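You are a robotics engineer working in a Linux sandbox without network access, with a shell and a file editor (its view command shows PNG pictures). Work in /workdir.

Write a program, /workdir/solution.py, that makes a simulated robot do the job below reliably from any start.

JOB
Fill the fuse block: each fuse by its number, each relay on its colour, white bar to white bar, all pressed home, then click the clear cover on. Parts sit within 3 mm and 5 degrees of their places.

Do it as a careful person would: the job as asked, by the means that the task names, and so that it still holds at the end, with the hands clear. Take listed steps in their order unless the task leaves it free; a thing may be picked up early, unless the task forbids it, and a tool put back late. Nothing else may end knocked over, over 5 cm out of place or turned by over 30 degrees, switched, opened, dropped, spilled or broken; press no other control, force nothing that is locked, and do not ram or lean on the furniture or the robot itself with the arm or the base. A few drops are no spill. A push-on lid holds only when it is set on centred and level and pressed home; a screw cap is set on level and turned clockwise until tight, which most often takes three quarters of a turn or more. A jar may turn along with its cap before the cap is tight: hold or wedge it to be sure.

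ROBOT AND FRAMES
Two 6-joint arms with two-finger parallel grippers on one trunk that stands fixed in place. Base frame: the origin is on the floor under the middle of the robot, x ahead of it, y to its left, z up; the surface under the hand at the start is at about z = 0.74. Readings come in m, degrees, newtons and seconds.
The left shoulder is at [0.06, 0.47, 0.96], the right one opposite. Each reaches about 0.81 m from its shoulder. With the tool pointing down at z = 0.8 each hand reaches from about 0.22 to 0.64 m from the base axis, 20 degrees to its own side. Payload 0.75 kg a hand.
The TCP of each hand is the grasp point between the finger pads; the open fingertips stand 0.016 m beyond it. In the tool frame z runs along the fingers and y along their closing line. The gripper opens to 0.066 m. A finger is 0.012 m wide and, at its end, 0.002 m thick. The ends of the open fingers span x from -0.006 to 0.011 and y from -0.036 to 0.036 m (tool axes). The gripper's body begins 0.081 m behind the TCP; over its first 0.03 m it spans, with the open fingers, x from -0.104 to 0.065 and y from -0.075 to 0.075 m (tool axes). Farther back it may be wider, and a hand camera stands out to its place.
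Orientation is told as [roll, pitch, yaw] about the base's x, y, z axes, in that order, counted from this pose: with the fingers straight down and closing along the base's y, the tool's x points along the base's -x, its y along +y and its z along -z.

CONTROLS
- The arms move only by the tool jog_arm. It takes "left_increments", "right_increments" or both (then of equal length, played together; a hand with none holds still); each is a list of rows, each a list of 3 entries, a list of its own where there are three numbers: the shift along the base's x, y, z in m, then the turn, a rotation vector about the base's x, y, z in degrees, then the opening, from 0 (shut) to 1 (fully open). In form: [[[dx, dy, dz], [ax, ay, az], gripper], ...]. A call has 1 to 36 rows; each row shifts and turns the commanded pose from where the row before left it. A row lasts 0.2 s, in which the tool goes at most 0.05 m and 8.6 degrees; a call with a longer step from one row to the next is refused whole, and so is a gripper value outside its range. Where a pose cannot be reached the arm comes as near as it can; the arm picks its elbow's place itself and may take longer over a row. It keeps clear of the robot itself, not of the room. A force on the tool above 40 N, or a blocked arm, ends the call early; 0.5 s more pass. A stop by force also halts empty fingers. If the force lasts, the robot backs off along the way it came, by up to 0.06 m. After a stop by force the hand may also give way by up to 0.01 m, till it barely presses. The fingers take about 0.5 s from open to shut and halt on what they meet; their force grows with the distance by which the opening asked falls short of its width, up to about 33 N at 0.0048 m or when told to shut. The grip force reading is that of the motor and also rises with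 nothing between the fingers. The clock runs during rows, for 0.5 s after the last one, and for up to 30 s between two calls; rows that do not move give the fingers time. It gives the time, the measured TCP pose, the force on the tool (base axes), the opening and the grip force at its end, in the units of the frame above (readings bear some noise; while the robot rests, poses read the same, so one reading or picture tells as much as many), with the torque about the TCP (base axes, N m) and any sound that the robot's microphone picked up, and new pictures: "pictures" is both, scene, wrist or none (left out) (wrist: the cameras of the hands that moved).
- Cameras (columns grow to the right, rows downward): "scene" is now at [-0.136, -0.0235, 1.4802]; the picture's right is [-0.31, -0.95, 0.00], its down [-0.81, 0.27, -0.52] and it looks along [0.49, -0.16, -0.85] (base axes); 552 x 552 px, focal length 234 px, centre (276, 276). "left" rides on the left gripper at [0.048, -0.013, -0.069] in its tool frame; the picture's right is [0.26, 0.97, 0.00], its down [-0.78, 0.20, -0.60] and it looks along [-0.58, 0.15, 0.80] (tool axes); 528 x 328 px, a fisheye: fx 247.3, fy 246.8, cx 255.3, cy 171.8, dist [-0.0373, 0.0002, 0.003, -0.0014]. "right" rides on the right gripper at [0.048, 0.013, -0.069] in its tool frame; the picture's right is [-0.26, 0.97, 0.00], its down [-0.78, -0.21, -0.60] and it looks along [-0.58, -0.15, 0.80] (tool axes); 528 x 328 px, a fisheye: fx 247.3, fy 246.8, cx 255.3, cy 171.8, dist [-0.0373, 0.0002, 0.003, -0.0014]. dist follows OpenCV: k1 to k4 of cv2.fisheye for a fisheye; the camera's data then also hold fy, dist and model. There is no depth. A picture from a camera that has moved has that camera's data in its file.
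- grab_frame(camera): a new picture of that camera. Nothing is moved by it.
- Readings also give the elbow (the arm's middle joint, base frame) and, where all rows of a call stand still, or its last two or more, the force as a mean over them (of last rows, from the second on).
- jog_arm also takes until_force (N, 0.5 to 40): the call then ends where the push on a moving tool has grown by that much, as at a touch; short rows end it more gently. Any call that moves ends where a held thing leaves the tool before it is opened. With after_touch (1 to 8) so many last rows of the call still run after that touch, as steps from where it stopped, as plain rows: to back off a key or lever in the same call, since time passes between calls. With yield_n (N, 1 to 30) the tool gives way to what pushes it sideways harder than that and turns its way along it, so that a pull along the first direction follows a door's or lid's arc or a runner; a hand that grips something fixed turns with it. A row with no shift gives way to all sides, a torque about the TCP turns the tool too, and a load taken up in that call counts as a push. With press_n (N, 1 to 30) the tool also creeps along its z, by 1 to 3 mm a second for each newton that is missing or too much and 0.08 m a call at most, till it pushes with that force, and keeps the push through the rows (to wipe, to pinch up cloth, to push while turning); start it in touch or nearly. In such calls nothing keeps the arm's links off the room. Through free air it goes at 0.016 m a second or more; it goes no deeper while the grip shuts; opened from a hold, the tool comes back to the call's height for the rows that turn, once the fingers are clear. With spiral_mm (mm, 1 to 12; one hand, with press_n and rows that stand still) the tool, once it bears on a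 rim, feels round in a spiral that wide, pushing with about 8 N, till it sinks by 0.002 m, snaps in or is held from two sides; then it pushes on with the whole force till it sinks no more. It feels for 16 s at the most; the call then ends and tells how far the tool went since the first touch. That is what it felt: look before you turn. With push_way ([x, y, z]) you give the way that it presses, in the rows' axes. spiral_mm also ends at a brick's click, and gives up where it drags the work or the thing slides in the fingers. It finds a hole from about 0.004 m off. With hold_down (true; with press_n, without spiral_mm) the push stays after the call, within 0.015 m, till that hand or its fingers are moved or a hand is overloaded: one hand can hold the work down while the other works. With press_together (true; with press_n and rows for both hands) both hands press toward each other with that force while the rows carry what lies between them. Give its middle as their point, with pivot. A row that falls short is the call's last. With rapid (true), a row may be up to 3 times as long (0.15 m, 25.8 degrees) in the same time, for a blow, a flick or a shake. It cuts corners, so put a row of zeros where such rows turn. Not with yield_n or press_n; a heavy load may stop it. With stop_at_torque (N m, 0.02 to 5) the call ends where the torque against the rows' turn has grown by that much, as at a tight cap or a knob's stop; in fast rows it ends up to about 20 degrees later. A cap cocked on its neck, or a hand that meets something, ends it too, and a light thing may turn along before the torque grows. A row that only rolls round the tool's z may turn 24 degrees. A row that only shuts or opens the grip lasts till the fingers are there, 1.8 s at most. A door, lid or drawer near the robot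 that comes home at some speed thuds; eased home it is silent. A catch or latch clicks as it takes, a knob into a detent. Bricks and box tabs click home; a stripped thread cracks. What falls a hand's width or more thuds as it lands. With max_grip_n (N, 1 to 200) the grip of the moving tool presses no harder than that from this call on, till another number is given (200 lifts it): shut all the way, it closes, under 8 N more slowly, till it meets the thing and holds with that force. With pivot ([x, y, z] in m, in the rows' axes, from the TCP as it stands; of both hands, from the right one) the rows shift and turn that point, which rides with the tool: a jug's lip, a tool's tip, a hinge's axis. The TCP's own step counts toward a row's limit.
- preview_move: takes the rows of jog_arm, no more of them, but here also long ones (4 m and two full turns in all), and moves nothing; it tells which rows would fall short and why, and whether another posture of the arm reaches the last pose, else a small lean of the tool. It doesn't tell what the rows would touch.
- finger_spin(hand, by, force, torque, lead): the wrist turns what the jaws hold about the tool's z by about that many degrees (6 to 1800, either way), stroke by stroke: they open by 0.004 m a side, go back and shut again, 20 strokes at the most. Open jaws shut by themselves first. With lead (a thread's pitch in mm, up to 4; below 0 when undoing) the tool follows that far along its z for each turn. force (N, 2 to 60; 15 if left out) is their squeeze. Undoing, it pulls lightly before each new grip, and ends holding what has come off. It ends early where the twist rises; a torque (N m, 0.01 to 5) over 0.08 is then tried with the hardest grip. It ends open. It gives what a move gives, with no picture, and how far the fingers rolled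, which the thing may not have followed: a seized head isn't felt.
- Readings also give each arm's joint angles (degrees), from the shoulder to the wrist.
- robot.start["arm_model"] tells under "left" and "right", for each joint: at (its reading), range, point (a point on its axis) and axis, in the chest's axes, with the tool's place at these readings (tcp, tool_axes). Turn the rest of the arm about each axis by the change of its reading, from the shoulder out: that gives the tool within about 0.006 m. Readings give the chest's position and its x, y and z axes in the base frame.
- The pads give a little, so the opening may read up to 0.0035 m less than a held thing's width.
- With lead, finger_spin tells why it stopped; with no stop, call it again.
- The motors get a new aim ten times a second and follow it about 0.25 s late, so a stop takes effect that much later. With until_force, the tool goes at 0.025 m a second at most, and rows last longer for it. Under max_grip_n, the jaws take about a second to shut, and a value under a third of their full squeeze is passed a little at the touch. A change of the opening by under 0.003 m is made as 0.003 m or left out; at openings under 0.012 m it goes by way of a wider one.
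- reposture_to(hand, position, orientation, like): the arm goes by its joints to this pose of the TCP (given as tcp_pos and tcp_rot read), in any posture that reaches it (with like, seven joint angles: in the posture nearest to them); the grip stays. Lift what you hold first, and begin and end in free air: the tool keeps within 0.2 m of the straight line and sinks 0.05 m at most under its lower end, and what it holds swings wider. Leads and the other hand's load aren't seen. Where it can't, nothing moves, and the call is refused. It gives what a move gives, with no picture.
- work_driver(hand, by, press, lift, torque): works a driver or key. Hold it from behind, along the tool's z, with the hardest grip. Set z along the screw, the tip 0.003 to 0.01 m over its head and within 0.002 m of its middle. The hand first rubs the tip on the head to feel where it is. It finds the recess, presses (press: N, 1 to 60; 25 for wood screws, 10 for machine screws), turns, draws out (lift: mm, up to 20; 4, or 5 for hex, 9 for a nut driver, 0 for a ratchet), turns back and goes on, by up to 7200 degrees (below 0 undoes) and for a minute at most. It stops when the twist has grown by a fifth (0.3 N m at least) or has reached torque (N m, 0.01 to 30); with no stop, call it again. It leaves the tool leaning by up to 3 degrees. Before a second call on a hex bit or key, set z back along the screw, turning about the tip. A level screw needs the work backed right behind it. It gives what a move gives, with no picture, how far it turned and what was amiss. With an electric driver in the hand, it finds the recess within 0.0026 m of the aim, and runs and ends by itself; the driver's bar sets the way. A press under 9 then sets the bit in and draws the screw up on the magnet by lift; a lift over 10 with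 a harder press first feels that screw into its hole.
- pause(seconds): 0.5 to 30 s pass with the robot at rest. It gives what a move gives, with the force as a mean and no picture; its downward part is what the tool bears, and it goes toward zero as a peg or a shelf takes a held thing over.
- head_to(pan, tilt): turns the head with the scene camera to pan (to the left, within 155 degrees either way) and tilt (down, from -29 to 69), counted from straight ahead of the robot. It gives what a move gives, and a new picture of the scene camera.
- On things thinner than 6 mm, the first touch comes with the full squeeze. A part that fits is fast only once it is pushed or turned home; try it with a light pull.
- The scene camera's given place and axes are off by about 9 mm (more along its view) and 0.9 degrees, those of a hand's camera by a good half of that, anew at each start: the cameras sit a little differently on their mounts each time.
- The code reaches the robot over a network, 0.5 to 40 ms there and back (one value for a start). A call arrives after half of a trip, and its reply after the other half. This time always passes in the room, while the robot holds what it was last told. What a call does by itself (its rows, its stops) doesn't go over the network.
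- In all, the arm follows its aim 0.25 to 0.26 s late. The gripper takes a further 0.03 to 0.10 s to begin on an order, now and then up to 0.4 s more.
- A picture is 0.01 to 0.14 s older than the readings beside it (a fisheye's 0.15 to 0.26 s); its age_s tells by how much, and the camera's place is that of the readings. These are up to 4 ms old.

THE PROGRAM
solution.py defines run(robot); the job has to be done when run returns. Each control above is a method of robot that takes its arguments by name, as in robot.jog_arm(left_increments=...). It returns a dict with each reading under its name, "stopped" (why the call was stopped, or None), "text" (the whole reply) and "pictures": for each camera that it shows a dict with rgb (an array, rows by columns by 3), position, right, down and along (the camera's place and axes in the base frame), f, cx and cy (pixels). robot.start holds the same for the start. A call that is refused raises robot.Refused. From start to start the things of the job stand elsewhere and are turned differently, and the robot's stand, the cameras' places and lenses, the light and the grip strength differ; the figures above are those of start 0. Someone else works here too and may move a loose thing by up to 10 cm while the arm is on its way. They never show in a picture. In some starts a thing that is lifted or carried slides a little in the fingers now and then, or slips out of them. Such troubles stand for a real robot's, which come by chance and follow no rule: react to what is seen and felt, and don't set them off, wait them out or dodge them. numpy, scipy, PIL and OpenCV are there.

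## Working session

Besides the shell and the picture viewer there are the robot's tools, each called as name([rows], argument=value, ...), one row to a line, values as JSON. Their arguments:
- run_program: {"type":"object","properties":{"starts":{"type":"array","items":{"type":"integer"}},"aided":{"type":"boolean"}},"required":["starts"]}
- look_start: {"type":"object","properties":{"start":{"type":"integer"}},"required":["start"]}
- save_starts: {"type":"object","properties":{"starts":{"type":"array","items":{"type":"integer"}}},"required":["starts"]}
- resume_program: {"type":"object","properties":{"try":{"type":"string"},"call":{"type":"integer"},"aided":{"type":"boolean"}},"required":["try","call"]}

Start 0 reads:
time: 0.0
left_tcp_pos: [0.3503, 0.0384, 0.9682]
left_tcp_rot: [1.2, 0.8, -0.3]
left_contact_force: [-0.5, 1.2, -0.3]
left_moment: [-0.02, 0.01, 0.05]
left_grip_width: 0.066
left_gripper_force: 0.1
left_joint angles: [56.1, 36.2, 0.0, 53.7, 0.0, 91.6, 55.7]
left_elbow: [0.1862, 0.2831, 1.1669]
right_tcp_pos: [0.3384, -0.2455, 1.0522]
right_tcp_rot: [-0.7, 0.9, 0.0]
right_contact_force: [-0.9, 0.5, -0.7]
right_moment: [-0.01, 0.01, 0.0]
right_grip_width: 0.066
right_gripper_force: 0.1
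right_joint angles: [38.9, 0.4, 0.0, 91.1, 0.0, 89.7, 38.8]
right_elbow: [0.1082, -0.4311, 1.2599]
chest position: [0.0003, 0.0, 0.96]
chest axes: [[1.0, -0.0002, 0.0], [0.0002, 1.0, 0.0], [0.0, 0.0, 1.0]]
head pan, tilt: [-18.3, 58.6]
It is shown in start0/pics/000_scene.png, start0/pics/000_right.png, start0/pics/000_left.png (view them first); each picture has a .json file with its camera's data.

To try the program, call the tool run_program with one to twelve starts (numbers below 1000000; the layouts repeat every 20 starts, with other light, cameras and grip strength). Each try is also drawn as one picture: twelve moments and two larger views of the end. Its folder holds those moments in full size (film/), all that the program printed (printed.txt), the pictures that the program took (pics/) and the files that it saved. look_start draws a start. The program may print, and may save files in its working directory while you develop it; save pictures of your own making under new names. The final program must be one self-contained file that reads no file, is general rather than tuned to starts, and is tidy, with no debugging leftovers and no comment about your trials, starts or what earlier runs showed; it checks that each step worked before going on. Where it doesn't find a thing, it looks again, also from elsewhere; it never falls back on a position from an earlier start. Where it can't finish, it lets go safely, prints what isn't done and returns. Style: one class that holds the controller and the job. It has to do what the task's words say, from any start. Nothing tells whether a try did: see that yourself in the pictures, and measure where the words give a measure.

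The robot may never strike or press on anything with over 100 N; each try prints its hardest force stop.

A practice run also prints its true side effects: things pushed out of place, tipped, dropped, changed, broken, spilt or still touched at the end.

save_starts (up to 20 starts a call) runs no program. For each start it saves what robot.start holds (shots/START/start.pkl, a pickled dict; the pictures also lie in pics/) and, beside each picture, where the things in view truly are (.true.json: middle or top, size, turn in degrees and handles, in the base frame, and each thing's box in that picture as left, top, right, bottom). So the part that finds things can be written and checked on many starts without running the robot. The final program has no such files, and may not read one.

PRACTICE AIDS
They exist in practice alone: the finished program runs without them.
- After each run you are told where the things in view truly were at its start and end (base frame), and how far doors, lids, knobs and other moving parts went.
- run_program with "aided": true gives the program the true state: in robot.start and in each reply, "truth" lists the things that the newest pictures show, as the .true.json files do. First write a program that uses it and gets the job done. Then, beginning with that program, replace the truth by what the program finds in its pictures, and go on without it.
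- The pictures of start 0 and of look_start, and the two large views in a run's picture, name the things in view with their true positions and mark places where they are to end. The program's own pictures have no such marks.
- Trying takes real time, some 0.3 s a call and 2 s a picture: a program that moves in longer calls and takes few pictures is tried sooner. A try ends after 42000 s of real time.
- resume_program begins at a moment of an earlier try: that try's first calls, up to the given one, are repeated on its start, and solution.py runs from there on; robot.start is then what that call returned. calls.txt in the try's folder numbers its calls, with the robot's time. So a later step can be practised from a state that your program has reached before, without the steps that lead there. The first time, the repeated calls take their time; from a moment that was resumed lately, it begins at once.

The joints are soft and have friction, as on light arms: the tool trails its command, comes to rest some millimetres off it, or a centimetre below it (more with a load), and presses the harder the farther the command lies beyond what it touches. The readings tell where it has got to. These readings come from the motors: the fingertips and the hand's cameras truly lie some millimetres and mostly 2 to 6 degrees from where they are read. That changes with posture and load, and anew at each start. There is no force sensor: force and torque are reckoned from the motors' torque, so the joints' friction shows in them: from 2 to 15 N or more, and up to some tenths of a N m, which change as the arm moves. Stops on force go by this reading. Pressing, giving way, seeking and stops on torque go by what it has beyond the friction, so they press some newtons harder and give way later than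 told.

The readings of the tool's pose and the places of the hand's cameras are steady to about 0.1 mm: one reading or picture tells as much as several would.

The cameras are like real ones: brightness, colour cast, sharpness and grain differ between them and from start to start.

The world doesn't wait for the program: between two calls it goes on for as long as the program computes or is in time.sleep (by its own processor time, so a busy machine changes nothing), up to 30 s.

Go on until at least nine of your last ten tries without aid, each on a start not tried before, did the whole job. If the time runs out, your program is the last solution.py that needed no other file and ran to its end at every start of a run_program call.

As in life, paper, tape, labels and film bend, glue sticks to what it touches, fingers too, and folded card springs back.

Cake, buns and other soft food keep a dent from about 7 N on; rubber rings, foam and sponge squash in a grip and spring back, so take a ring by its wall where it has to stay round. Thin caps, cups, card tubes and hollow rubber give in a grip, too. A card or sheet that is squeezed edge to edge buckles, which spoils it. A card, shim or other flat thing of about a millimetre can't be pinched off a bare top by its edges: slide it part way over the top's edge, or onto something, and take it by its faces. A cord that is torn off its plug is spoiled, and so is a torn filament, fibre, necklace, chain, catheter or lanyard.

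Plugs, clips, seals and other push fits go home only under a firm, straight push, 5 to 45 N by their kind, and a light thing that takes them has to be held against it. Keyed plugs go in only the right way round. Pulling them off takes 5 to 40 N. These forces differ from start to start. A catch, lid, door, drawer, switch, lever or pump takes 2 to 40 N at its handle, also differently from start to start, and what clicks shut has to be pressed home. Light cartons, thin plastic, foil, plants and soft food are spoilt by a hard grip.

```bash
cd /workdir; ls -laR . | head -50; for f in start0/pics/*.json; do echo $f; cat $f; echo; done; nproc; free -g; python3 -c "import sys,numpy,scipy,cv2;print(sys.version,numpy.__version__,scipy.__version__,cv2.__version__)"
```

```text
.:
total 16
drwxr-xr-x  4 agent agent 4096 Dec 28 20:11 .
drwxr-xr-x 22 root  root  4096 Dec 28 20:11 ..
drwxr-xr-x  2 agent agent 4096 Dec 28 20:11 pics
drwxr-xr-x  3 agent agent 4096 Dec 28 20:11 start0

./pics:
total 8
drwxr-xr-x 2 agent agent 4096 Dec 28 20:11 .
drwxr-xr-x 4 agent agent 4096 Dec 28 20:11 ..

./start0:
total 12
drwxr-xr-x 3 agent agent 4096 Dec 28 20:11 .
drwxr-xr-x 4 agent agent 4096 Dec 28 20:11 ..
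drwxr-xr-x 2 agent agent 4096 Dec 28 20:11 pics

./start0/pics:
total 1016
drwxr-xr-x 2 agent agent   4096 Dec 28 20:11 .
drwxr-xr-x 3 agent agent   4096 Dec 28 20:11 ..
-rw-r--r-- 1 agent agent    273 Jan  1  1970 000_left.json
-rw-r--r-- 1 agent agent 261000 Jan  1  1970 000_left.png
-rw-r--r-- 1 agent agent    276 Jan  1  1970 000_right.json
-rw-r--r-- 1 agent agent 276499 Jan  1  1970 000_right.png
-rw-r--r-- 1 agent agent    199 Jan  1  1970 000_scene.json
-rw-r--r-- 1 agent agent 477612 Jan  1  1970 000_scene.png
start0/pics/000_left.json
{"position": [0.3025, 0.0242, 1.0379], "right": [-0.2495, 0.9682, 0.023], "down": [0.7852, 0.1882, 0.5898], "along": [0.5666, 0.1653, -0.8072], "f": 247.3, "cx": 255.3, "cy": 171.8, "fy": 246.8, "dist": [-0.0373, 0.0002, 0.003, -0.0014], "model": "fisheye", "age_s": 0.203}
start0/pics/000_right.json
{"position": [0.2916, -0.2325, 1.1218], "right": [0.2567, 0.9663, -0.0161], "down": [0.7843, -0.1986, 0.5877], "along": [0.5648, -0.1634, -0.8089], "f": 247.3, "cx": 255.3, "cy": 171.8, "fy": 246.8, "dist": [-0.0373, 0.0002, 0.003, -0.0014], "model": "fisheye", "age_s": 0.21}
start0/pics/000_scene.json
{"position": [-0.136, -0.0235, 1.4802], "right": [-0.3145, -0.9492, 0.0], "down": [-0.8106, 0.2686, -0.5203], "along": [0.4939, -0.1637, -0.854], "f": 234.3, "cx": 276.0, "cy": 276.0, "age_s": 0.117}
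2
               total        used        free      shared  buff/cache   available
Mem:               3           0           3           0           0           3
Swap:              0           0           0
3.13.15 (main, Aug  5 2026, 12:25:43) [GCC 15.3.0] 2.3.5 1.16.1 4.12.0
```

View /workdir/start0/pics/000_scene.png

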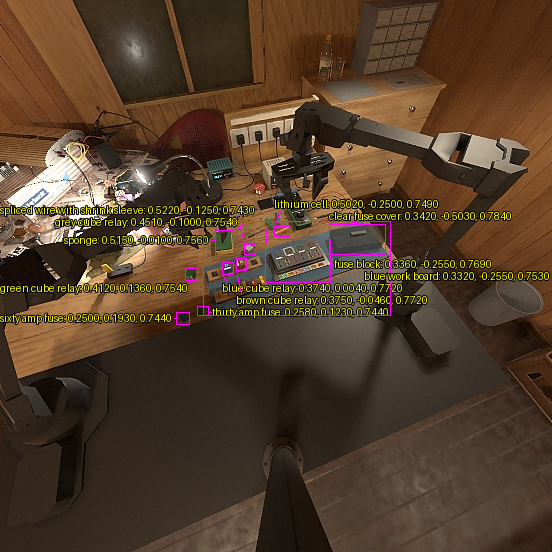

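View /workdir/start0/pics/000_right.png

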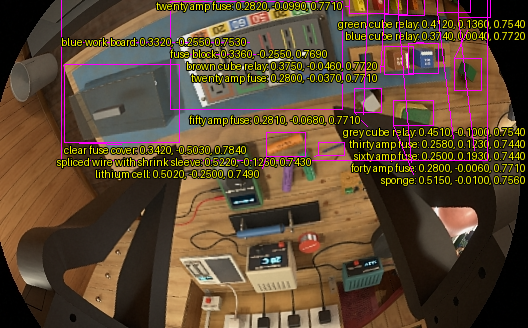

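View /workdir/start0/pics/000_left.png

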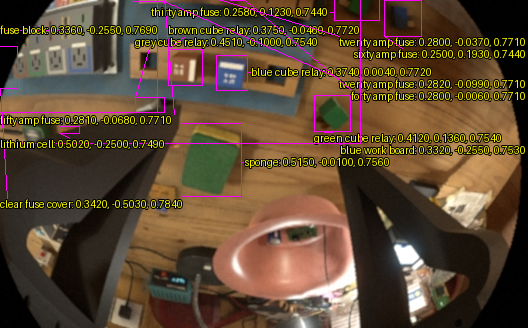

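save_starts(starts=[0,1,2,3,4,5,6,7,8,9,10,11,12,13,14,15,16,17,18,19])

```text
shots/0: start.pkl, pics/000_scene.true.json, pics/000_right.true.json, pics/000_left.true.json
shots/1: start.pkl, pics/000_scene.true.json, pics/000_right.true.json, pics/000_left.true.json
shots/2: start.pkl, pics/000_scene.true.json, pics/000_right.true.json, pics/000_left.true.json
shots/3: start.pkl, pics/000_scene.true.json, pics/000_right.true.json, pics/000_left.true.json
shots/4: start.pkl, pics/000_scene.true.json, pics/000_right.true.json, pics/000_left.true.json
shots/5: start.pkl, pics/000_scene.true.json, pics/000_right.true.json, pics/000_left.true.json
shots/6: start.pkl, pics/000_scene.true.json, pics/000_right.true.json, pics/000_left.true.json
shots/7: start.pkl, pics/000_scene.true.json, pics/000_right.true.json, pics/000_left.true.json
shots/8: start.pkl, pics/000_scene.true.json, pics/000_right.true.json, pics/000_left.true.json
shots/9: start.pkl, pics/000_scene.true.json, pics/000_right.true.json, pics/000_left.true.json
shots/10: start.pkl, pics/000_scene.true.json, pics/000_right.true.json, pics/000_left.true.json
shots/11: start.pkl, pics/000_scene.true.json, pics/000_right.true.json, pics/000_left.true.json
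shots/12: start.pkl, pics/000_scene.true.json, pics/000_right.true.json, pics/000_left.true.json
shots/13: start.pkl, pics/000_scene.true.json, pics/000_right.true.json, pics/000_left.true.json
shots/14: start.pkl, pics/000_scene.true.json, pics/000_right.true.json, pics/000_left.true.json
shots/15: start.pkl, pics/000_scene.true.json, pics/000_right.true.json, pics/000_left.true.json
shots/16: start.pkl, pics/000_scene.true.json, pics/000_right.true.json, pics/000_left.true.json
shots/17: start.pkl, pics/000_scene.true.json, pics/000_right.true.json, pics/000_left.true.json
shots/18: start.pkl, pics/000_scene.true.json, pics/000_right.true.json, pics/000_left.true.json
shots/19: start.pkl, pics/000_scene.true.json, pics/000_right.true.json, pics/000_left.true.json
```

```bash
cd /workdir; ls shots/0 shots/0/pics; cat shots/0/pics/000_scene.true.json; echo; python3 -c "
import pickle,pprint
d=pickle.load(open('shots/0/start.pkl','rb'))
for k,v in d.items():
    if k=='pictures':
        for c,p in v.items(): print(c,{a:(b.shape if a=='rgb' else b) for a,b in p.items()})
    else: print(k, repr(v))
"
```

```text
shots/0:
pics
start.pkl

shots/0/pics:
000_left.json
000_left.png
000_left.true.json
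000_right.json
000_right.png
000_right.true.json
000_scene.json
000_scene.png
000_scene.true.json
{"time_s": 0.0, "things": [{"name": "fuse block", "centre": [0.336, -0.255, 0.769], "size": [0.22, 0.122, 0.034], "yaw": -89.0, "tilt": 0, "foot_top_z": [0.752, 0.786], "box": [265, 239, 330, 282]}, {"name": "blue cube relay", "centre": [0.374, 0.004, 0.772], "size": [0.028, 0.028, 0.037], "yaw": -89.0, "tilt": 0, "foot_top_z": [0.754, 0.791], "box": [222, 262, 233, 274]}, {"name": "grey cube relay", "centre": [0.451, -0.1, 0.754], "size": [0.028, 0.028, 0.037], "yaw": -27.0, "tilt": 90, "foot_top_z": [0.74, 0.768], "box": [244, 244, 255, 254]}, {"name": "green cube relay", "centre": [0.412, 0.136, 0.754], "size": [0.028, 0.028, 0.037], "yaw": -30.0, "tilt": 90, "foot_top_z": [0.74, 0.768], "box": [185, 268, 197, 280]}, {"name": "brown cube relay", "centre": [0.375, -0.046, 0.772], "size": [0.028, 0.028, 0.037], "yaw": -179.0, "tilt": 0, "foot_top_z": [0.754, 0.791], "box": [236, 258, 246, 270]}, {"name": "thirty amp fuse", "centre": [0.258, 0.123, 0.744], "size": [0.009, 0.029, 0.034], "yaw": -95.0, "tilt": 88, "foot_top_z": [0.739, 0.749], "box": [197, 306, 208, 315]}, {"name": "twenty amp fuse", "centre": [0.28, -0.037, 0.771], "size": [0.009, 0.029, 0.034], "yaw": -89.0, "tilt": 0, "foot_top_z": [0.753, 0.788]}, {"name": "fifty amp fuse", "centre": [0.281, -0.068, 0.771], "size": [0.009, 0.029, 0.034], "yaw": -89.0, "tilt": 0, "foot_top_z": [0.753, 0.788]}, {"name": "sixty amp fuse", "centre": [0.25, 0.193, 0.744], "size": [0.009, 0.029, 0.034], "yaw": 113.0, "tilt": 88, "foot_top_z": [0.739, 0.749], "box": [176, 312, 189, 324]}, {"name": "twenty amp fuse", "centre": [0.282, -0.099, 0.771], "size": [0.009, 0.029, 0.034], "yaw": -89.0, "tilt": 0, "foot_top_z": [0.753, 0.788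]}, {"name": "forty amp fuse", "centre": [0.28, -0.006, 0.771], "size": [0.009, 0.029, 0.034], "yaw": -89.0, "tilt": 0, "foot_top_z": [0.753, 0.788]}, {"name": "clear fuse cover", "centre": [0.342, -0.503, 0.784], "size": [0.187, 0.091, 0.064], "yaw": -99.0, "tilt": 0, "foot_top_z": [0.752, 0.816], "handles": [[0.342, -0.503, 0.808]], "box": [329, 224, 385, 254]}, {"name": "sponge", "centre": [0.515, -0.01, 0.756], "corners": [[0.564, 0.012, 0.743], [0.476, 0.027, 0.743], [0.466, -0.032, 0.757], [0.554, -0.047, 0.769]], "top_z": 0.772, "box": [215, 230, 233, 255]}, {"name": "blue work board", "centre": [0.332, -0.255, 0.753], "size": [0.69, 0.2, 0.026], "yaw": -89.0, "tilt": 0, "foot_top_z": [0.74, 0.766], "box": [203, 221, 390, 315]}, {"name": "spliced wire with shrink sleeve", "centre": [0.522, -0.125, 0.743], "size": [0.14, 0.006, 0.006], "yaw": -76.0, "tilt": 0, "foot_top_z": [0.74, 0.746], "box": [237, 229, 266, 243]}, {"name": "lithium cell", "centre": [0.502, -0.25, 0.749], "size": [0.065, 0.018, 0.018], "yaw": -78.0, "tilt": 0, "foot_top_z": [0.74, 0.758], "box": [274, 226, 289, 236]}]}
stopped None
text 'time: 0.0\nleft_tcp_pos: [0.3503, 0.0384, 0.9682]\nleft_tcp_rot: [1.2, 0.8, -0.3]\nleft_contact_force: [-0.5, 1.2, -0.3]\nleft_moment: [-0.02, 0.01, 0.05]\nleft_grip_width: 0.066\nleft_gripper_force: 0.1\nleft_joint angles: [56.1, 36.2, 0.0, 53.7, 0.0, 91.6, 55.7]\nleft_elbow: [0.1862, 0.2831, 1.1669]\nright_tcp_pos: [0.3384, -0.2455, 1.0522]\nright_tcp_rot: [-0.7, 0.9, 0.0]\nright_contact_force: [-0.9, 0.5, -0.7]\nright_moment: [-0.01, 0.01, 0.0]\nright_grip_width: 0.066\nright_gripper_force: 0.1\nright_joint angles: [38.9, 0.4, 0.0, 91.1, 0.0, 89.7, 38.8]\nright_elbow: [0.1082, -0.4311, 1.2599]\nchest position: [0.0003, 0.0, 0.96]\nchest axes: [[1.0, -0.0002,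 0.0], [0.0002, 1.0, 0.0], [0.0, 0.0, 1.0]]\nhead pan, tilt: [-18.3, 58.6]'
time 0.0
left_tcp_pos [0.3503, 0.0384, 0.9682]
left_tcp_rot [1.2, 0.8, -0.3]
left_contact_force [-0.5, 1.2, -0.3]
left_moment [-0.02, 0.01, 0.05]
left_grip_width 0.066
left_gripper_force 0.1
left_joint angles [56.1, 36.2, 0.0, 53.7, 0.0, 91.6, 55.7]
left_elbow [0.1862, 0.2831, 1.1669]
right_tcp_pos [0.3384, -0.2455, 1.0522]
right_tcp_rot [-0.7, 0.9, 0.0]
right_contact_force [-0.9, 0.5, -0.7]
right_moment [-0.01, 0.01, 0.0]
right_grip_width 0.066
right_gripper_force 0.1
right_joint angles [38.9, 0.4, 0.0, 91.1, 0.0, 89.7, 38.8]
right_elbow [0.1082, -0.4311, 1.2599]
chest position [0.0003, 0.0, 0.96]
chest axes [[1.0, -0.0002, 0.0], [0.0002, 1.0, 0.0], [0.0, 0.0, 1.0]]
head pan, tilt [-18.3, 58.6]
scene {'position': array([-0.136 , -0.0235,  1.4802]), 'right': array([-0.3145, -0.9492,  0.    ]), 'down': array([-0.8106,  0.2686, -0.5203]), 'along': array([ 0.4939, -0.1637, -0.854 ]), 'f': 234.3, 'cx': 276.0, 'cy': 276.0, 'age_s': 0.117, 'rgb': (552, 552, 3)}
right {'position': array([ 0.2916, -0.2325,  1.1218]), 'right': array([ 0.2567,  0.9663, -0.0161]), 'down': array([ 0.7843, -0.1986,  0.5877]), 'along': array([ 0.5648, -0.1634, -0.8089]), 'f': 247.3, 'cx': 255.3, 'cy': 171.8, 'fy': 246.8, 'dist': array([-0.0373,  0.0002,  0.003 , -0.0014]), 'model': 'fisheye', 'age_s': 0.21, 'rgb': (328, 528, 3)}
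left {'position': array([0.3025, 0.0242, 1.0379]), 'right': array([-0.2495,  0.9682,  0.023 ]), 'down': array([0.7852, 0.1882, 0.5898]), 'along': array([ 0.5666,  0.1653, -0.8072]), 'f': 247.3, 'cx': 255.3, 'cy': 171.8, 'fy': 246.8, 'dist': array([-0.0373,  0.0002,  0.003 , -0.0014]), 'model': 'fisheye', 'age_s': 0.203, 'rgb': (328, 528, 3)}
arm_model {'left': {'at': [56.1, 36.16, 0.0, 53.7, 0.01, 91.62, 55.72], 'range': [[-175.0, 175.0], [-104.0, 70.0], [0.0, 0.0], [2.0, 178.0], [-175.0, 175.0], [-105.0, 126.0], [-175.0, 175.0]], 'point': [[0.06, 0.47, -0.0481], [0.06, 0.47, 0.0], [0.06, 0.47, 0.0], [0.1856, 0.2832, 0.2071], [0.2971, 0.1172, 0.2075], [0.3529, 0.0342, 0.2078], [0.3514, 0.0364, 0.1031]], 'axis': [[0.0, 0.0, -1.0], [0.83, 0.5578, 0.0], [0.0, 0.0, 0.0], [0.83, 0.5578, 0.0], [-0.5578, 0.83, -0.0023], [0.83, 0.5578, -0.0002], [0.0146, -0.0214, 0.9997]], 'slides': [False, False, False, False, False, False, False], 'tcp': [0.3501, 0.0384, 0.0081], 'tool_axes': [[-0.9999, 0.0057, 0.0139], [0.006, 0.9998, 0.0213], [-0.0138, 0.0214, -0.9997]]}, 'right': {'at': [38.86, 0.4, 0.0, 91.06, 0.05, 89.66, 38.81], 'range': [[-175.0, 175.0], [-104.0, 70.0], [0.0, 0.0], [2.0, 178.0], [-175.0, 175.0], [-105.0, 126.0], [-175.0, 175.0]], 'point': [[0.06, -0.47, -0.048], [0.06, -0.47, 0.0], [0.06, -0.47, 0.0], [0.108, -0.4313, 0.2996], [0.2637, -0.3059, 0.2945], [0.3416, -0.2432, 0.2919], [0.3399, -0.2444, 0.1872]], 'axis': [[0.0, 0.0, 1.0], [-0.6274, 0.7787, 0.0], [0.0, 0.0, 0.0], [-0.6274, 0.7787, 0.0], [0.7785, 0.6272, -0.0255], [-0.6273, 0.7787, 0.0008], [-0.0157, -0.0116, -0.9998]], 'slides': [False, False, False, False, False, False, False], 'tcp': [0.3385, -0.2455, 0.0922], 'tool_axes': [[-0.9999, 0.0001, 0.0149], [-0.0001, 0.9999, -0.0116], [-0.0149, -0.0116, -0.9998]]}}
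```

```bash
cd /workdir; python3 -c "
import json,glob
for s in range(20):
    things={}
    print('== start',s)
    seen=set()
    for c in ['scene','right','left']:
        d=json.load(open(f'shots/{s}/pics/000_{c}.true.json'))
        for t in d['things']:
            k=(t['name'],tuple(t.get('centre',[])))
            if k in seen: continue
            seen.add(k)
            print('  ',t['name'],t.get('centre'),t.get('size'),t.get('yaw'),t.get('tilt'),t.get('foot_top_z'),t.get('handles',''))
" > alltruth.txt; head -150 alltruth.txt
```

```text
== start 0
   fuse block [0.336, -0.255, 0.769] [0.22, 0.122, 0.034] -89.0 0 [0.752, 0.786] 
   blue cube relay [0.374, 0.004, 0.772] [0.028, 0.028, 0.037] -89.0 0 [0.754, 0.791] 
   grey cube relay [0.451, -0.1, 0.754] [0.028, 0.028, 0.037] -27.0 90 [0.74, 0.768] 
   green cube relay [0.412, 0.136, 0.754] [0.028, 0.028, 0.037] -30.0 90 [0.74, 0.768] 
   brown cube relay [0.375, -0.046, 0.772] [0.028, 0.028, 0.037] -179.0 0 [0.754, 0.791] 
   thirty amp fuse [0.258, 0.123, 0.744] [0.009, 0.029, 0.034] -95.0 88 [0.739, 0.749] 
   twenty amp fuse [0.28, -0.037, 0.771] [0.009, 0.029, 0.034] -89.0 0 [0.753, 0.788] 
   fifty amp fuse [0.281, -0.068, 0.771] [0.009, 0.029, 0.034] -89.0 0 [0.753, 0.788] 
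   sixty amp fuse [0.25, 0.193, 0.744] [0.009, 0.029, 0.034] 113.0 88 [0.739, 0.749] 
   twenty amp fuse [0.282, -0.099, 0.771] [0.009, 0.029, 0.034] -89.0 0 [0.753, 0.788] 
   forty amp fuse [0.28, -0.006, 0.771] [0.009, 0.029, 0.034] -89.0 0 [0.753, 0.788] 
   clear fuse cover [0.342, -0.503, 0.784] [0.187, 0.091, 0.064] -99.0 0 [0.752, 0.816] [[0.342, -0.503, 0.808]]
   sponge [0.515, -0.01, 0.756] None None None None 
   blue work board [0.332, -0.255, 0.753] [0.69, 0.2, 0.026] -89.0 0 [0.74, 0.766] 
   spliced wire with shrink sleeve [0.522, -0.125, 0.743] [0.14, 0.006, 0.006] -76.0 0 [0.74, 0.746] 
   lithium cell [0.502, -0.25, 0.749] [0.065, 0.018, 0.018] -78.0 0 [0.74, 0.758] 
== start 1
   fuse block [0.285, -0.193, 0.769] [0.22, 0.122, 0.034] -89.0 0 [0.752, 0.786] 
   blue cube relay [0.323, 0.065, 0.772] [0.028, 0.028, 0.037] -89.0 0 [0.754, 0.791] 
   grey cube relay [0.325, -0.035, 0.772] [0.028, 0.028, 0.037] -89.0 0 [0.754, 0.791] 
   green cube relay [0.348, 0.177, 0.759] [0.028, 0.028, 0.037] 120.0 90 [0.74, 0.778] 
   brown cube relay [0.324, 0.015, 0.772] [0.028, 0.028, 0.037] -179.0 0 [0.754, 0.791] 
   thirty amp fuse [0.209, 0.175, 0.744] [0.009, 0.029, 0.034] 93.0 88 [0.739, 0.749] 
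   twenty amp fuse [0.23, 0.025, 0.771] [0.009, 0.029, 0.034] -89.0 0 [0.753, 0.788] 
   fifty amp fuse [0.23, -0.006, 0.771] [0.009, 0.029, 0.034] -89.0 0 [0.753, 0.788] 
   sixty amp fuse [0.348, 0.265, 0.744] [0.009, 0.029, 0.034] 17.0 88 [0.739, 0.749] 
   twenty amp fuse [0.231, -0.037, 0.771] [0.009, 0.029, 0.034] -89.0 0 [0.753, 0.788] 
   forty amp fuse [0.23, 0.056, 0.771] [0.009, 0.029, 0.034] -89.0 0 [0.753, 0.788] 
   clear fuse cover [0.285, -0.43, 0.784] [0.187, 0.091, 0.064] -89.0 0 [0.752, 0.816] [[0.285, -0.43, 0.808]]
   multimeter knob [0.491, -0.3, 0.776] None None None None [[0.491, -0.3, 0.777]]
   sponge [0.465, 0.04, 0.756] None None None None 
   lithium cell [0.452, -0.2, 0.749] [0.065, 0.018, 0.018] -78.0 0 [0.74, 0.758] 
   multimeter [0.505, -0.305, 0.754] [0.082, 0.136, 0.028] -90.0 0 [0.74, 0.768] 
== start 2
   fuse block [0.288, -0.208, 0.769] [0.22, 0.122, 0.034] -90.0 0 [0.752, 0.786] 
   blue cube relay [0.328, 0.05, 0.772] [0.028, 0.028, 0.037] -90.0 0 [0.754, 0.791] 
   grey cube relay [0.329, -0.05, 0.772] [0.028, 0.028, 0.037] -90.0 0 [0.754, 0.791] 
   green cube relay [0.367, 0.111, 0.766] [0.028, 0.028, 0.037] -138.0 90 [0.752, 0.78] 
   brown cube relay [0.328, 0.0, 0.772] [0.028, 0.028, 0.037] -180.0 0 [0.754, 0.791] 
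   thirty amp fuse [0.384, 0.193, 0.744] [0.009, 0.029, 0.034] -176.0 88 [0.739, 0.749] 
   twenty amp fuse [0.234, 0.011, 0.771] [0.009, 0.029, 0.034] -90.0 0 [0.753, 0.788] 
   fifty amp fuse [0.234, -0.02, 0.771] [0.009, 0.029, 0.034] -90.0 0 [0.753, 0.788] 
   sixty amp fuse [0.233, 0.104, 0.771] [0.009, 0.029, 0.034] -90.0 0 [0.753, 0.788] 
   twenty amp fuse [0.254, -0.059, 0.771] [0.009, 0.029, 0.034] 41.0 0 [0.754, 0.788] 
   forty amp fuse [0.234, 0.042, 0.771] [0.009, 0.029, 0.034] -90.0 0 [0.753, 0.788] 
   clear fuse cover [0.286, -0.445, 0.784] [0.187, 0.091, 0.064] -90.0 0 [0.752, 0.816] [[0.286, -0.445, 0.808]]
   multimeter knob [0.491, -0.3, 0.776] None None None None [[0.491, -0.3, 0.777]]
   sponge [0.465, 0.04, 0.756] None None None None 
   lithium cell [0.452, -0.2, 0.749] [0.065, 0.018, 0.018] -78.0 0 [0.74, 0.758] 
   multimeter [0.505, -0.305, 0.754] [0.082, 0.136, 0.028] -90.0 0 [0.74, 0.768] 
== start 3
   fuse block [0.388, -0.202, 0.769] [0.22, 0.122, 0.034] -89.0 0 [0.752, 0.786] 
   blue cube relay [0.424, 0.057, 0.772] [0.028, 0.028, 0.037] -89.0 0 [0.754, 0.791] 
   grey cube relay [0.426, -0.043, 0.772] [0.028, 0.028, 0.037] -89.0 0 [0.754, 0.791] 
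   green cube relay [0.423, 0.213, 0.754] [0.028, 0.028, 0.037] 95.0 90 [0.74, 0.768] 
   brown cube relay [0.425, 0.007, 0.772] [0.028, 0.028, 0.037] -179.0 0 [0.754, 0.791] 
   thirty amp fuse [0.352, 0.118, 0.77] [0.009, 0.029, 0.034] -3.0 2 [0.753, 0.788] 
   twenty amp fuse [0.331, 0.016, 0.771] [0.009, 0.029, 0.034] -89.0 0 [0.753, 0.788] 
   fifty amp fuse [0.332, -0.015, 0.771] [0.009, 0.029, 0.034] -89.0 0 [0.753, 0.788] 
   sixty amp fuse [0.477, 0.209, 0.744] [0.009, 0.029, 0.034] -61.0 88 [0.739, 0.749] 
   twenty amp fuse [0.332, -0.046, 0.771] [0.009, 0.029, 0.034] -89.0 0 [0.753, 0.788] 
   forty amp fuse [0.33, 0.047, 0.771] [0.009, 0.029, 0.034] -89.0 0 [0.753, 0.788] 
   clear fuse cover [0.389, -0.439, 0.784] [0.187, 0.091, 0.064] -89.0 0 [0.752, 0.816] [[0.389, -0.439, 0.808]]
   blue work board [0.384, -0.202, 0.753] [0.69, 0.2, 0.026] -89.0 0 [0.74, 0.766] 
   lithium cell [0.552, -0.2, 0.749] [0.065, 0.018, 0.018] -78.0 0 [0.74, 0.758] 
   multimeter knob [0.591, -0.3, 0.776] None None None None [[0.591, -0.3, 0.777]]
   sponge [0.565, 0.04, 0.756] None None None None 
== start 4
   fuse block [0.349, -0.161, 0.769] [0.22, 0.122, 0.034] -89.0 0 [0.752, 0.786] 
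   blue cube relay [0.457, 0.167, 0.761] [0.028, 0.028, 0.037] 44.0 119 [0.74, 0.783] 
   grey cube relay [0.473, -0.044, 0.754] [0.028, 0.028, 0.037] -2.0 90 [0.74, 0.768] 
   green cube relay [0.376, 0.211, 0.754] [0.028, 0.028, 0.037] 132.0 90 [0.74, 0.768] 
   brown cube relay [0.428, 0.012, 0.766] [0.028, 0.028, 0.037] 3.0 90 [0.752, 0.78] 
   thirty amp fuse [0.291, 0.119, 0.771] [0.009, 0.029, 0.034] -89.0 0 [0.753, 0.788] 
   twenty amp fuse [0.292, 0.057, 0.771] [0.009, 0.029, 0.034] -89.0 0 [0.753, 0.788] 
   fifty amp fuse [0.293, 0.026, 0.771] [0.009, 0.029, 0.034] -89.0 0 [0.753, 0.788] 
   sixty amp fuse [0.272, 0.225, 0.744] [0.009, 0.029, 0.034] 98.0 88 [0.739, 0.749] 
   twenty amp fuse [0.294, -0.005, 0.771] [0.009, 0.029, 0.034] -89.0 0 [0.753, 0.788] 
   forty amp fuse [0.292, 0.088, 0.771] [0.009, 0.029, 0.034] -89.0 0 [0.753, 0.788] 
   clear fuse cover [0.348, -0.413, 0.784] [0.187, 0.091, 0.064] 84.0 0 [0.752, 0.816] [[0.348, -0.413, 0.808]]
   sponge [0.515, 0.09, 0.756] None None None None 
   blue work board [0.345, -0.161, 0.753] [0.69, 0.2, 0.026] -89.0 0 [0.74, 0.766] 
   spliced wire with shrink sleeve [0.522, -0.025, 0.743] [0.14, 0.006, 0.006] -76.0 0 [0.74, 0.746] 
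   lithium cell [0.502, -0.15, 0.749] [0.065, 0.018, 0.018] -78.0 0 [0.74, 0.758] 
== start 5
   fuse block [0.349, -0.31, 0.769] [0.22, 0.122, 0.034] -90.0 0 [0.752, 0.786] 
   blue cube relay [0.411, 0.043, 0.763] [0.028, 0.028, 0.037] 90.0 110 [0.74, 0.787] 
   grey cube relay [0.461, -0.166, 0.754] [0.028, 0.028, 0.037] 115.0 90 [0.74, 0.768] 
   green cube relay [0.437, 0.085, 0.754] [0.028, 0.028, 0.037] -53.0 90 [0.74, 0.768] 
   brown cube relay [0.391, -0.102, 0.772] [0.028, 0.028, 0.037] -180.0 0 [0.754, 0.791] 
   thirty amp fuse [0.296, -0.029, 0.771] [0.009, 0.029, 0.034] -90.0 0 [0.753, 0.788] 
   twenty amp fuse [0.296, -0.091, 0.771] [0.009, 0.029, 0.034] -90.0 0 [0.753, 0.788] 
   fifty amp fuse [0.297, -0.122, 0.771] [0.009, 0.029, 0.034] -90.0 0 [0.753, 0.788] 
   sixty amp fuse [0.317, 0.078, 0.744] [0.009, 0.029, 0.034] 137.0 88 [0.739, 0.749] 
   twenty amp fuse [0.297, -0.153, 0.771] [0.009, 0.029, 0.034] -90.0 0 [0.753, 0.788] 
   forty amp fuse [0.296, -0.06, 0.771] [0.009, 0.029, 0.034] -90.0 0 [0.753, 0.788] 
   clear fuse cover [0.346, -0.547, 0.784] [0.187, 0.091, 0.064] -90.0 0 [0.752, 0.816] [[0.346, -0.547, 0.808]]
   sponge [0.515, -0.06, 0.756] None None None None 
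   blue work board [0.345, -0.31, 0.753] [0.69, 0.2, 0.026] -90.0 0 [0.74, 0.766] 
   multimeter knob [0.541, -0.4, 0.776] None None None None [[0.541, -0.4, 0.777]]
   spliced wire with shrink sleeve [0.522, -0.175, 0.743] [0.14, 0.006, 0.006] -76.0 0 [0.74, 0.746] 
== start 6
   fuse block [0.284, -0.209, 0.769] [0.22, 0.122, 0.034] -91.0 0 [0.752, 0.786] 
   blue cube relay [0.329, 0.049, 0.772] [0.028, 0.028, 0.037] -91.0 0 [0.754, 0.791] 
   grey cube relay [0.327, -0.051, 0.772] [0.028, 0.028, 0.037] -91.0 0 [0.754, 0.791] 
   green cube relay [0.347, 0.174, 0.758] [0.028, 0.028, 0.037] 113.0 180 [0.74, 0.777] 
   brown cube relay [0.328, -0.001, 0.772] [0.028, 0.028, 0.037] 179.0 0 [0.754, 0.791] 
   thirty amp fuse [0.226, 0.144, 0.752] [0.009, 0.029, 0.034] 90.0 87 [0.739, 0.765] 
   twenty amp fuse [0.234, 0.011, 0.771] [0.009, 0.029, 0.034] -91.0 0 [0.753, 0.788] 
   fifty amp fuse [0.234, -0.02, 0.771] [0.009, 0.029, 0.034] -91.0 0 [0.753, 0.788] 
   sixty amp fuse [0.247, 0.241, 0.744] [0.009, 0.029, 0.034] -46.0 88 [0.739, 0.749] 
   twenty amp fuse [0.233, -0.051, 0.771] [0.009, 0.029, 0.034] -91.0 0 [0.753, 0.788] 
   forty amp fuse [0.274, 0.073, 0.756] [0.009, 0.029, 0.034] 87.0 88 [0.751, 0.761] 
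   clear fuse cover [0.303, -0.449, 0.784] [0.187, 0.091, 0.064] 174.0 0 [0.752, 0.816] [[0.303, -0.449, 0.808]]
   sponge [0.465, 0.04, 0.756] None None None None 
   spliced wire with shrink sleeve [0.472, -0.075, 0.743] [0.14, 0.006, 0.006] -76.0 0 [0.74, 0.746] 
   blue work board [0.28, -0.209, 0.753] [0.69, 0.2, 0.026] -91.0 0 [0.74, 0.766] 
   relay board [0.57, -0.06, 0.75] [0.09, 0.06, 0.021] -90.0 0 [0.74, 0.761] 
== start 7
   fuse block [0.346, -0.125, 0.769] [0.22, 0.122, 0.034] -91.0 0 [0.752, 0.786] 
   blue cube relay [0.392, 0.133, 0.772] [0.028, 0.028, 0.037] -91.0 0 [0.754, 0.791] 
   grey cube relay [0.484, -0.024, 0.754] [0.028, 0.028, 0.037] 8.0 90 [0.74, 0.768] 
   green cube relay [0.463, 0.187, 0.759] [0.028, 0.028, 0.037] 11.0 59 [0.734, 0.784] 
   brown cube relay [0.391, 0.083, 0.772] [0.028, 0.028, 0.037] 179.0 0 [0.754, 0.791] 
   thirty amp fuse [0.298, 0.157, 0.771] [0.009, 0.029, 0.034] -91.0 0 [0.753, 0.788] 
   twenty amp fuse [0.297, 0.095, 0.771] [0.009, 0.029, 0.034] -91.0 0 [0.753, 0.788] 
   fifty amp fuse [0.297, 0.064, 0.771] [0.009, 0.029, 0.034] -91.0 0 [0.753, 0.788] 
   sixty amp fuse [0.337, 0.202, 0.756] [0.009, 0.029, 0.034] -71.0 88 [0.751, 0.761] 
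   twenty amp fuse [0.296, 0.033, 0.771] [0.009, 0.029, 0.034] -91.0 0 [0.753, 0.788] 
   forty amp fuse [0.298, 0.126, 0.771] [0.009, 0.029, 0.034] -91.0 0 [0.753, 0.788] 
   clear fuse cover [0.339, -0.361, 0.784] [0.187, 0.091, 0.064] -91.0 0 [0.752, 0.816] [[0.339, -0.361, 0.808]]
   blue work board [0.342, -0.124, 0.753] [0.69, 0.2, 0.026] -91.0 0 [0.74, 0.766] 
   sponge [0.515, 0.09, 0.756] None None None None 
   lithium cell [0.502, -0.15, 0.749] [0.065, 0.018, 0.018] -78.0 0 [0.74, 0.758] 
   spliced wire with shrink sleeve [0.522, -0.025, 0.743] [0.14, 0.006, 0.006] -76.0 0 [0.74, 0.746] 
== start 8
   fuse block [0.287, -0.245, 0.769] [0.22, 0.122, 0.034] -91.0 0 [0.752, 0.786] 
   blue cube relay [0.334, 0.012, 0.772] [0.028, 0.028, 0.037] -91.0 0 [0.754, 0.791] 
   grey cube relay [0.428, -0.084, 0.754] [0.028, 0.028, 0.037] -38.0 90 [0.74, 0.768] 
   green cube relay [0.349, 0.157, 0.754] [0.028, 0.028, 0.037] 73.0 90 [0.74, 0.768] 
   brown cube relay [0.333, -0.038, 0.772] [0.028, 0.028, 0.037] 179.0 0 [0.754, 0.791] 
   thirty amp fuse [0.267, 0.101, 0.756] [0.009, 0.029, 0.034] 89.0 88 [0.751, 0.761] 
   twenty amp fuse [0.239, -0.025, 0.771] [0.009, 0.029, 0.034] -91.0 0 [0.753, 0.788] 
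   fifty amp fuse [0.239, -0.056, 0.771] [0.009, 0.029, 0.034] -91.0 0 [0.753, 0.788] 
   sixty amp fuse [0.241, 0.068, 0.771] [0.009, 0.029, 0.034] -91.0 0 [0.753, 0.788] 
   twenty amp fuse [0.238, -0.087, 0.771] [0.009, 0.029, 0.034] -91.0 0 [0.753, 0.788] 
   forty amp fuse [0.24, 0.006, 0.771] [0.009, 0.029, 0.034] -91.0 0 [0.753, 0.788] 
   clear fuse cover [0.278, -0.482, 0.784] [0.187, 0.091, 0.064] -91.0 0 [0.752, 0.816] [[0.278, -0.482, 0.808]]
   sponge [0.465, -0.01, 0.756] None None None None 
```

```bash
cd /workdir; mkdir -p v; python3 -c "
import cv2,numpy as np
ims=[]
for s in range(6):
    ims.append(np.hstack([cv2.imread(f'shots/{s}/pics/000_right.png'),cv2.imread(f'shots/{s}/pics/000_left.png')]))
cv2.imwrite('v/a.png',np.vstack(ims[:3]))
cv2.imwrite('v/b.png',np.vstack(ims[3:]))
im=cv2.imread('shots/0/pics/000_scene.png')
cv2.imwrite('v/c.png',cv2.resize(im[190:340,160:410],None,fx=5,fy=5,interpolation=cv2.INTER_CUBIC))
"
```

```text
(no output)
```

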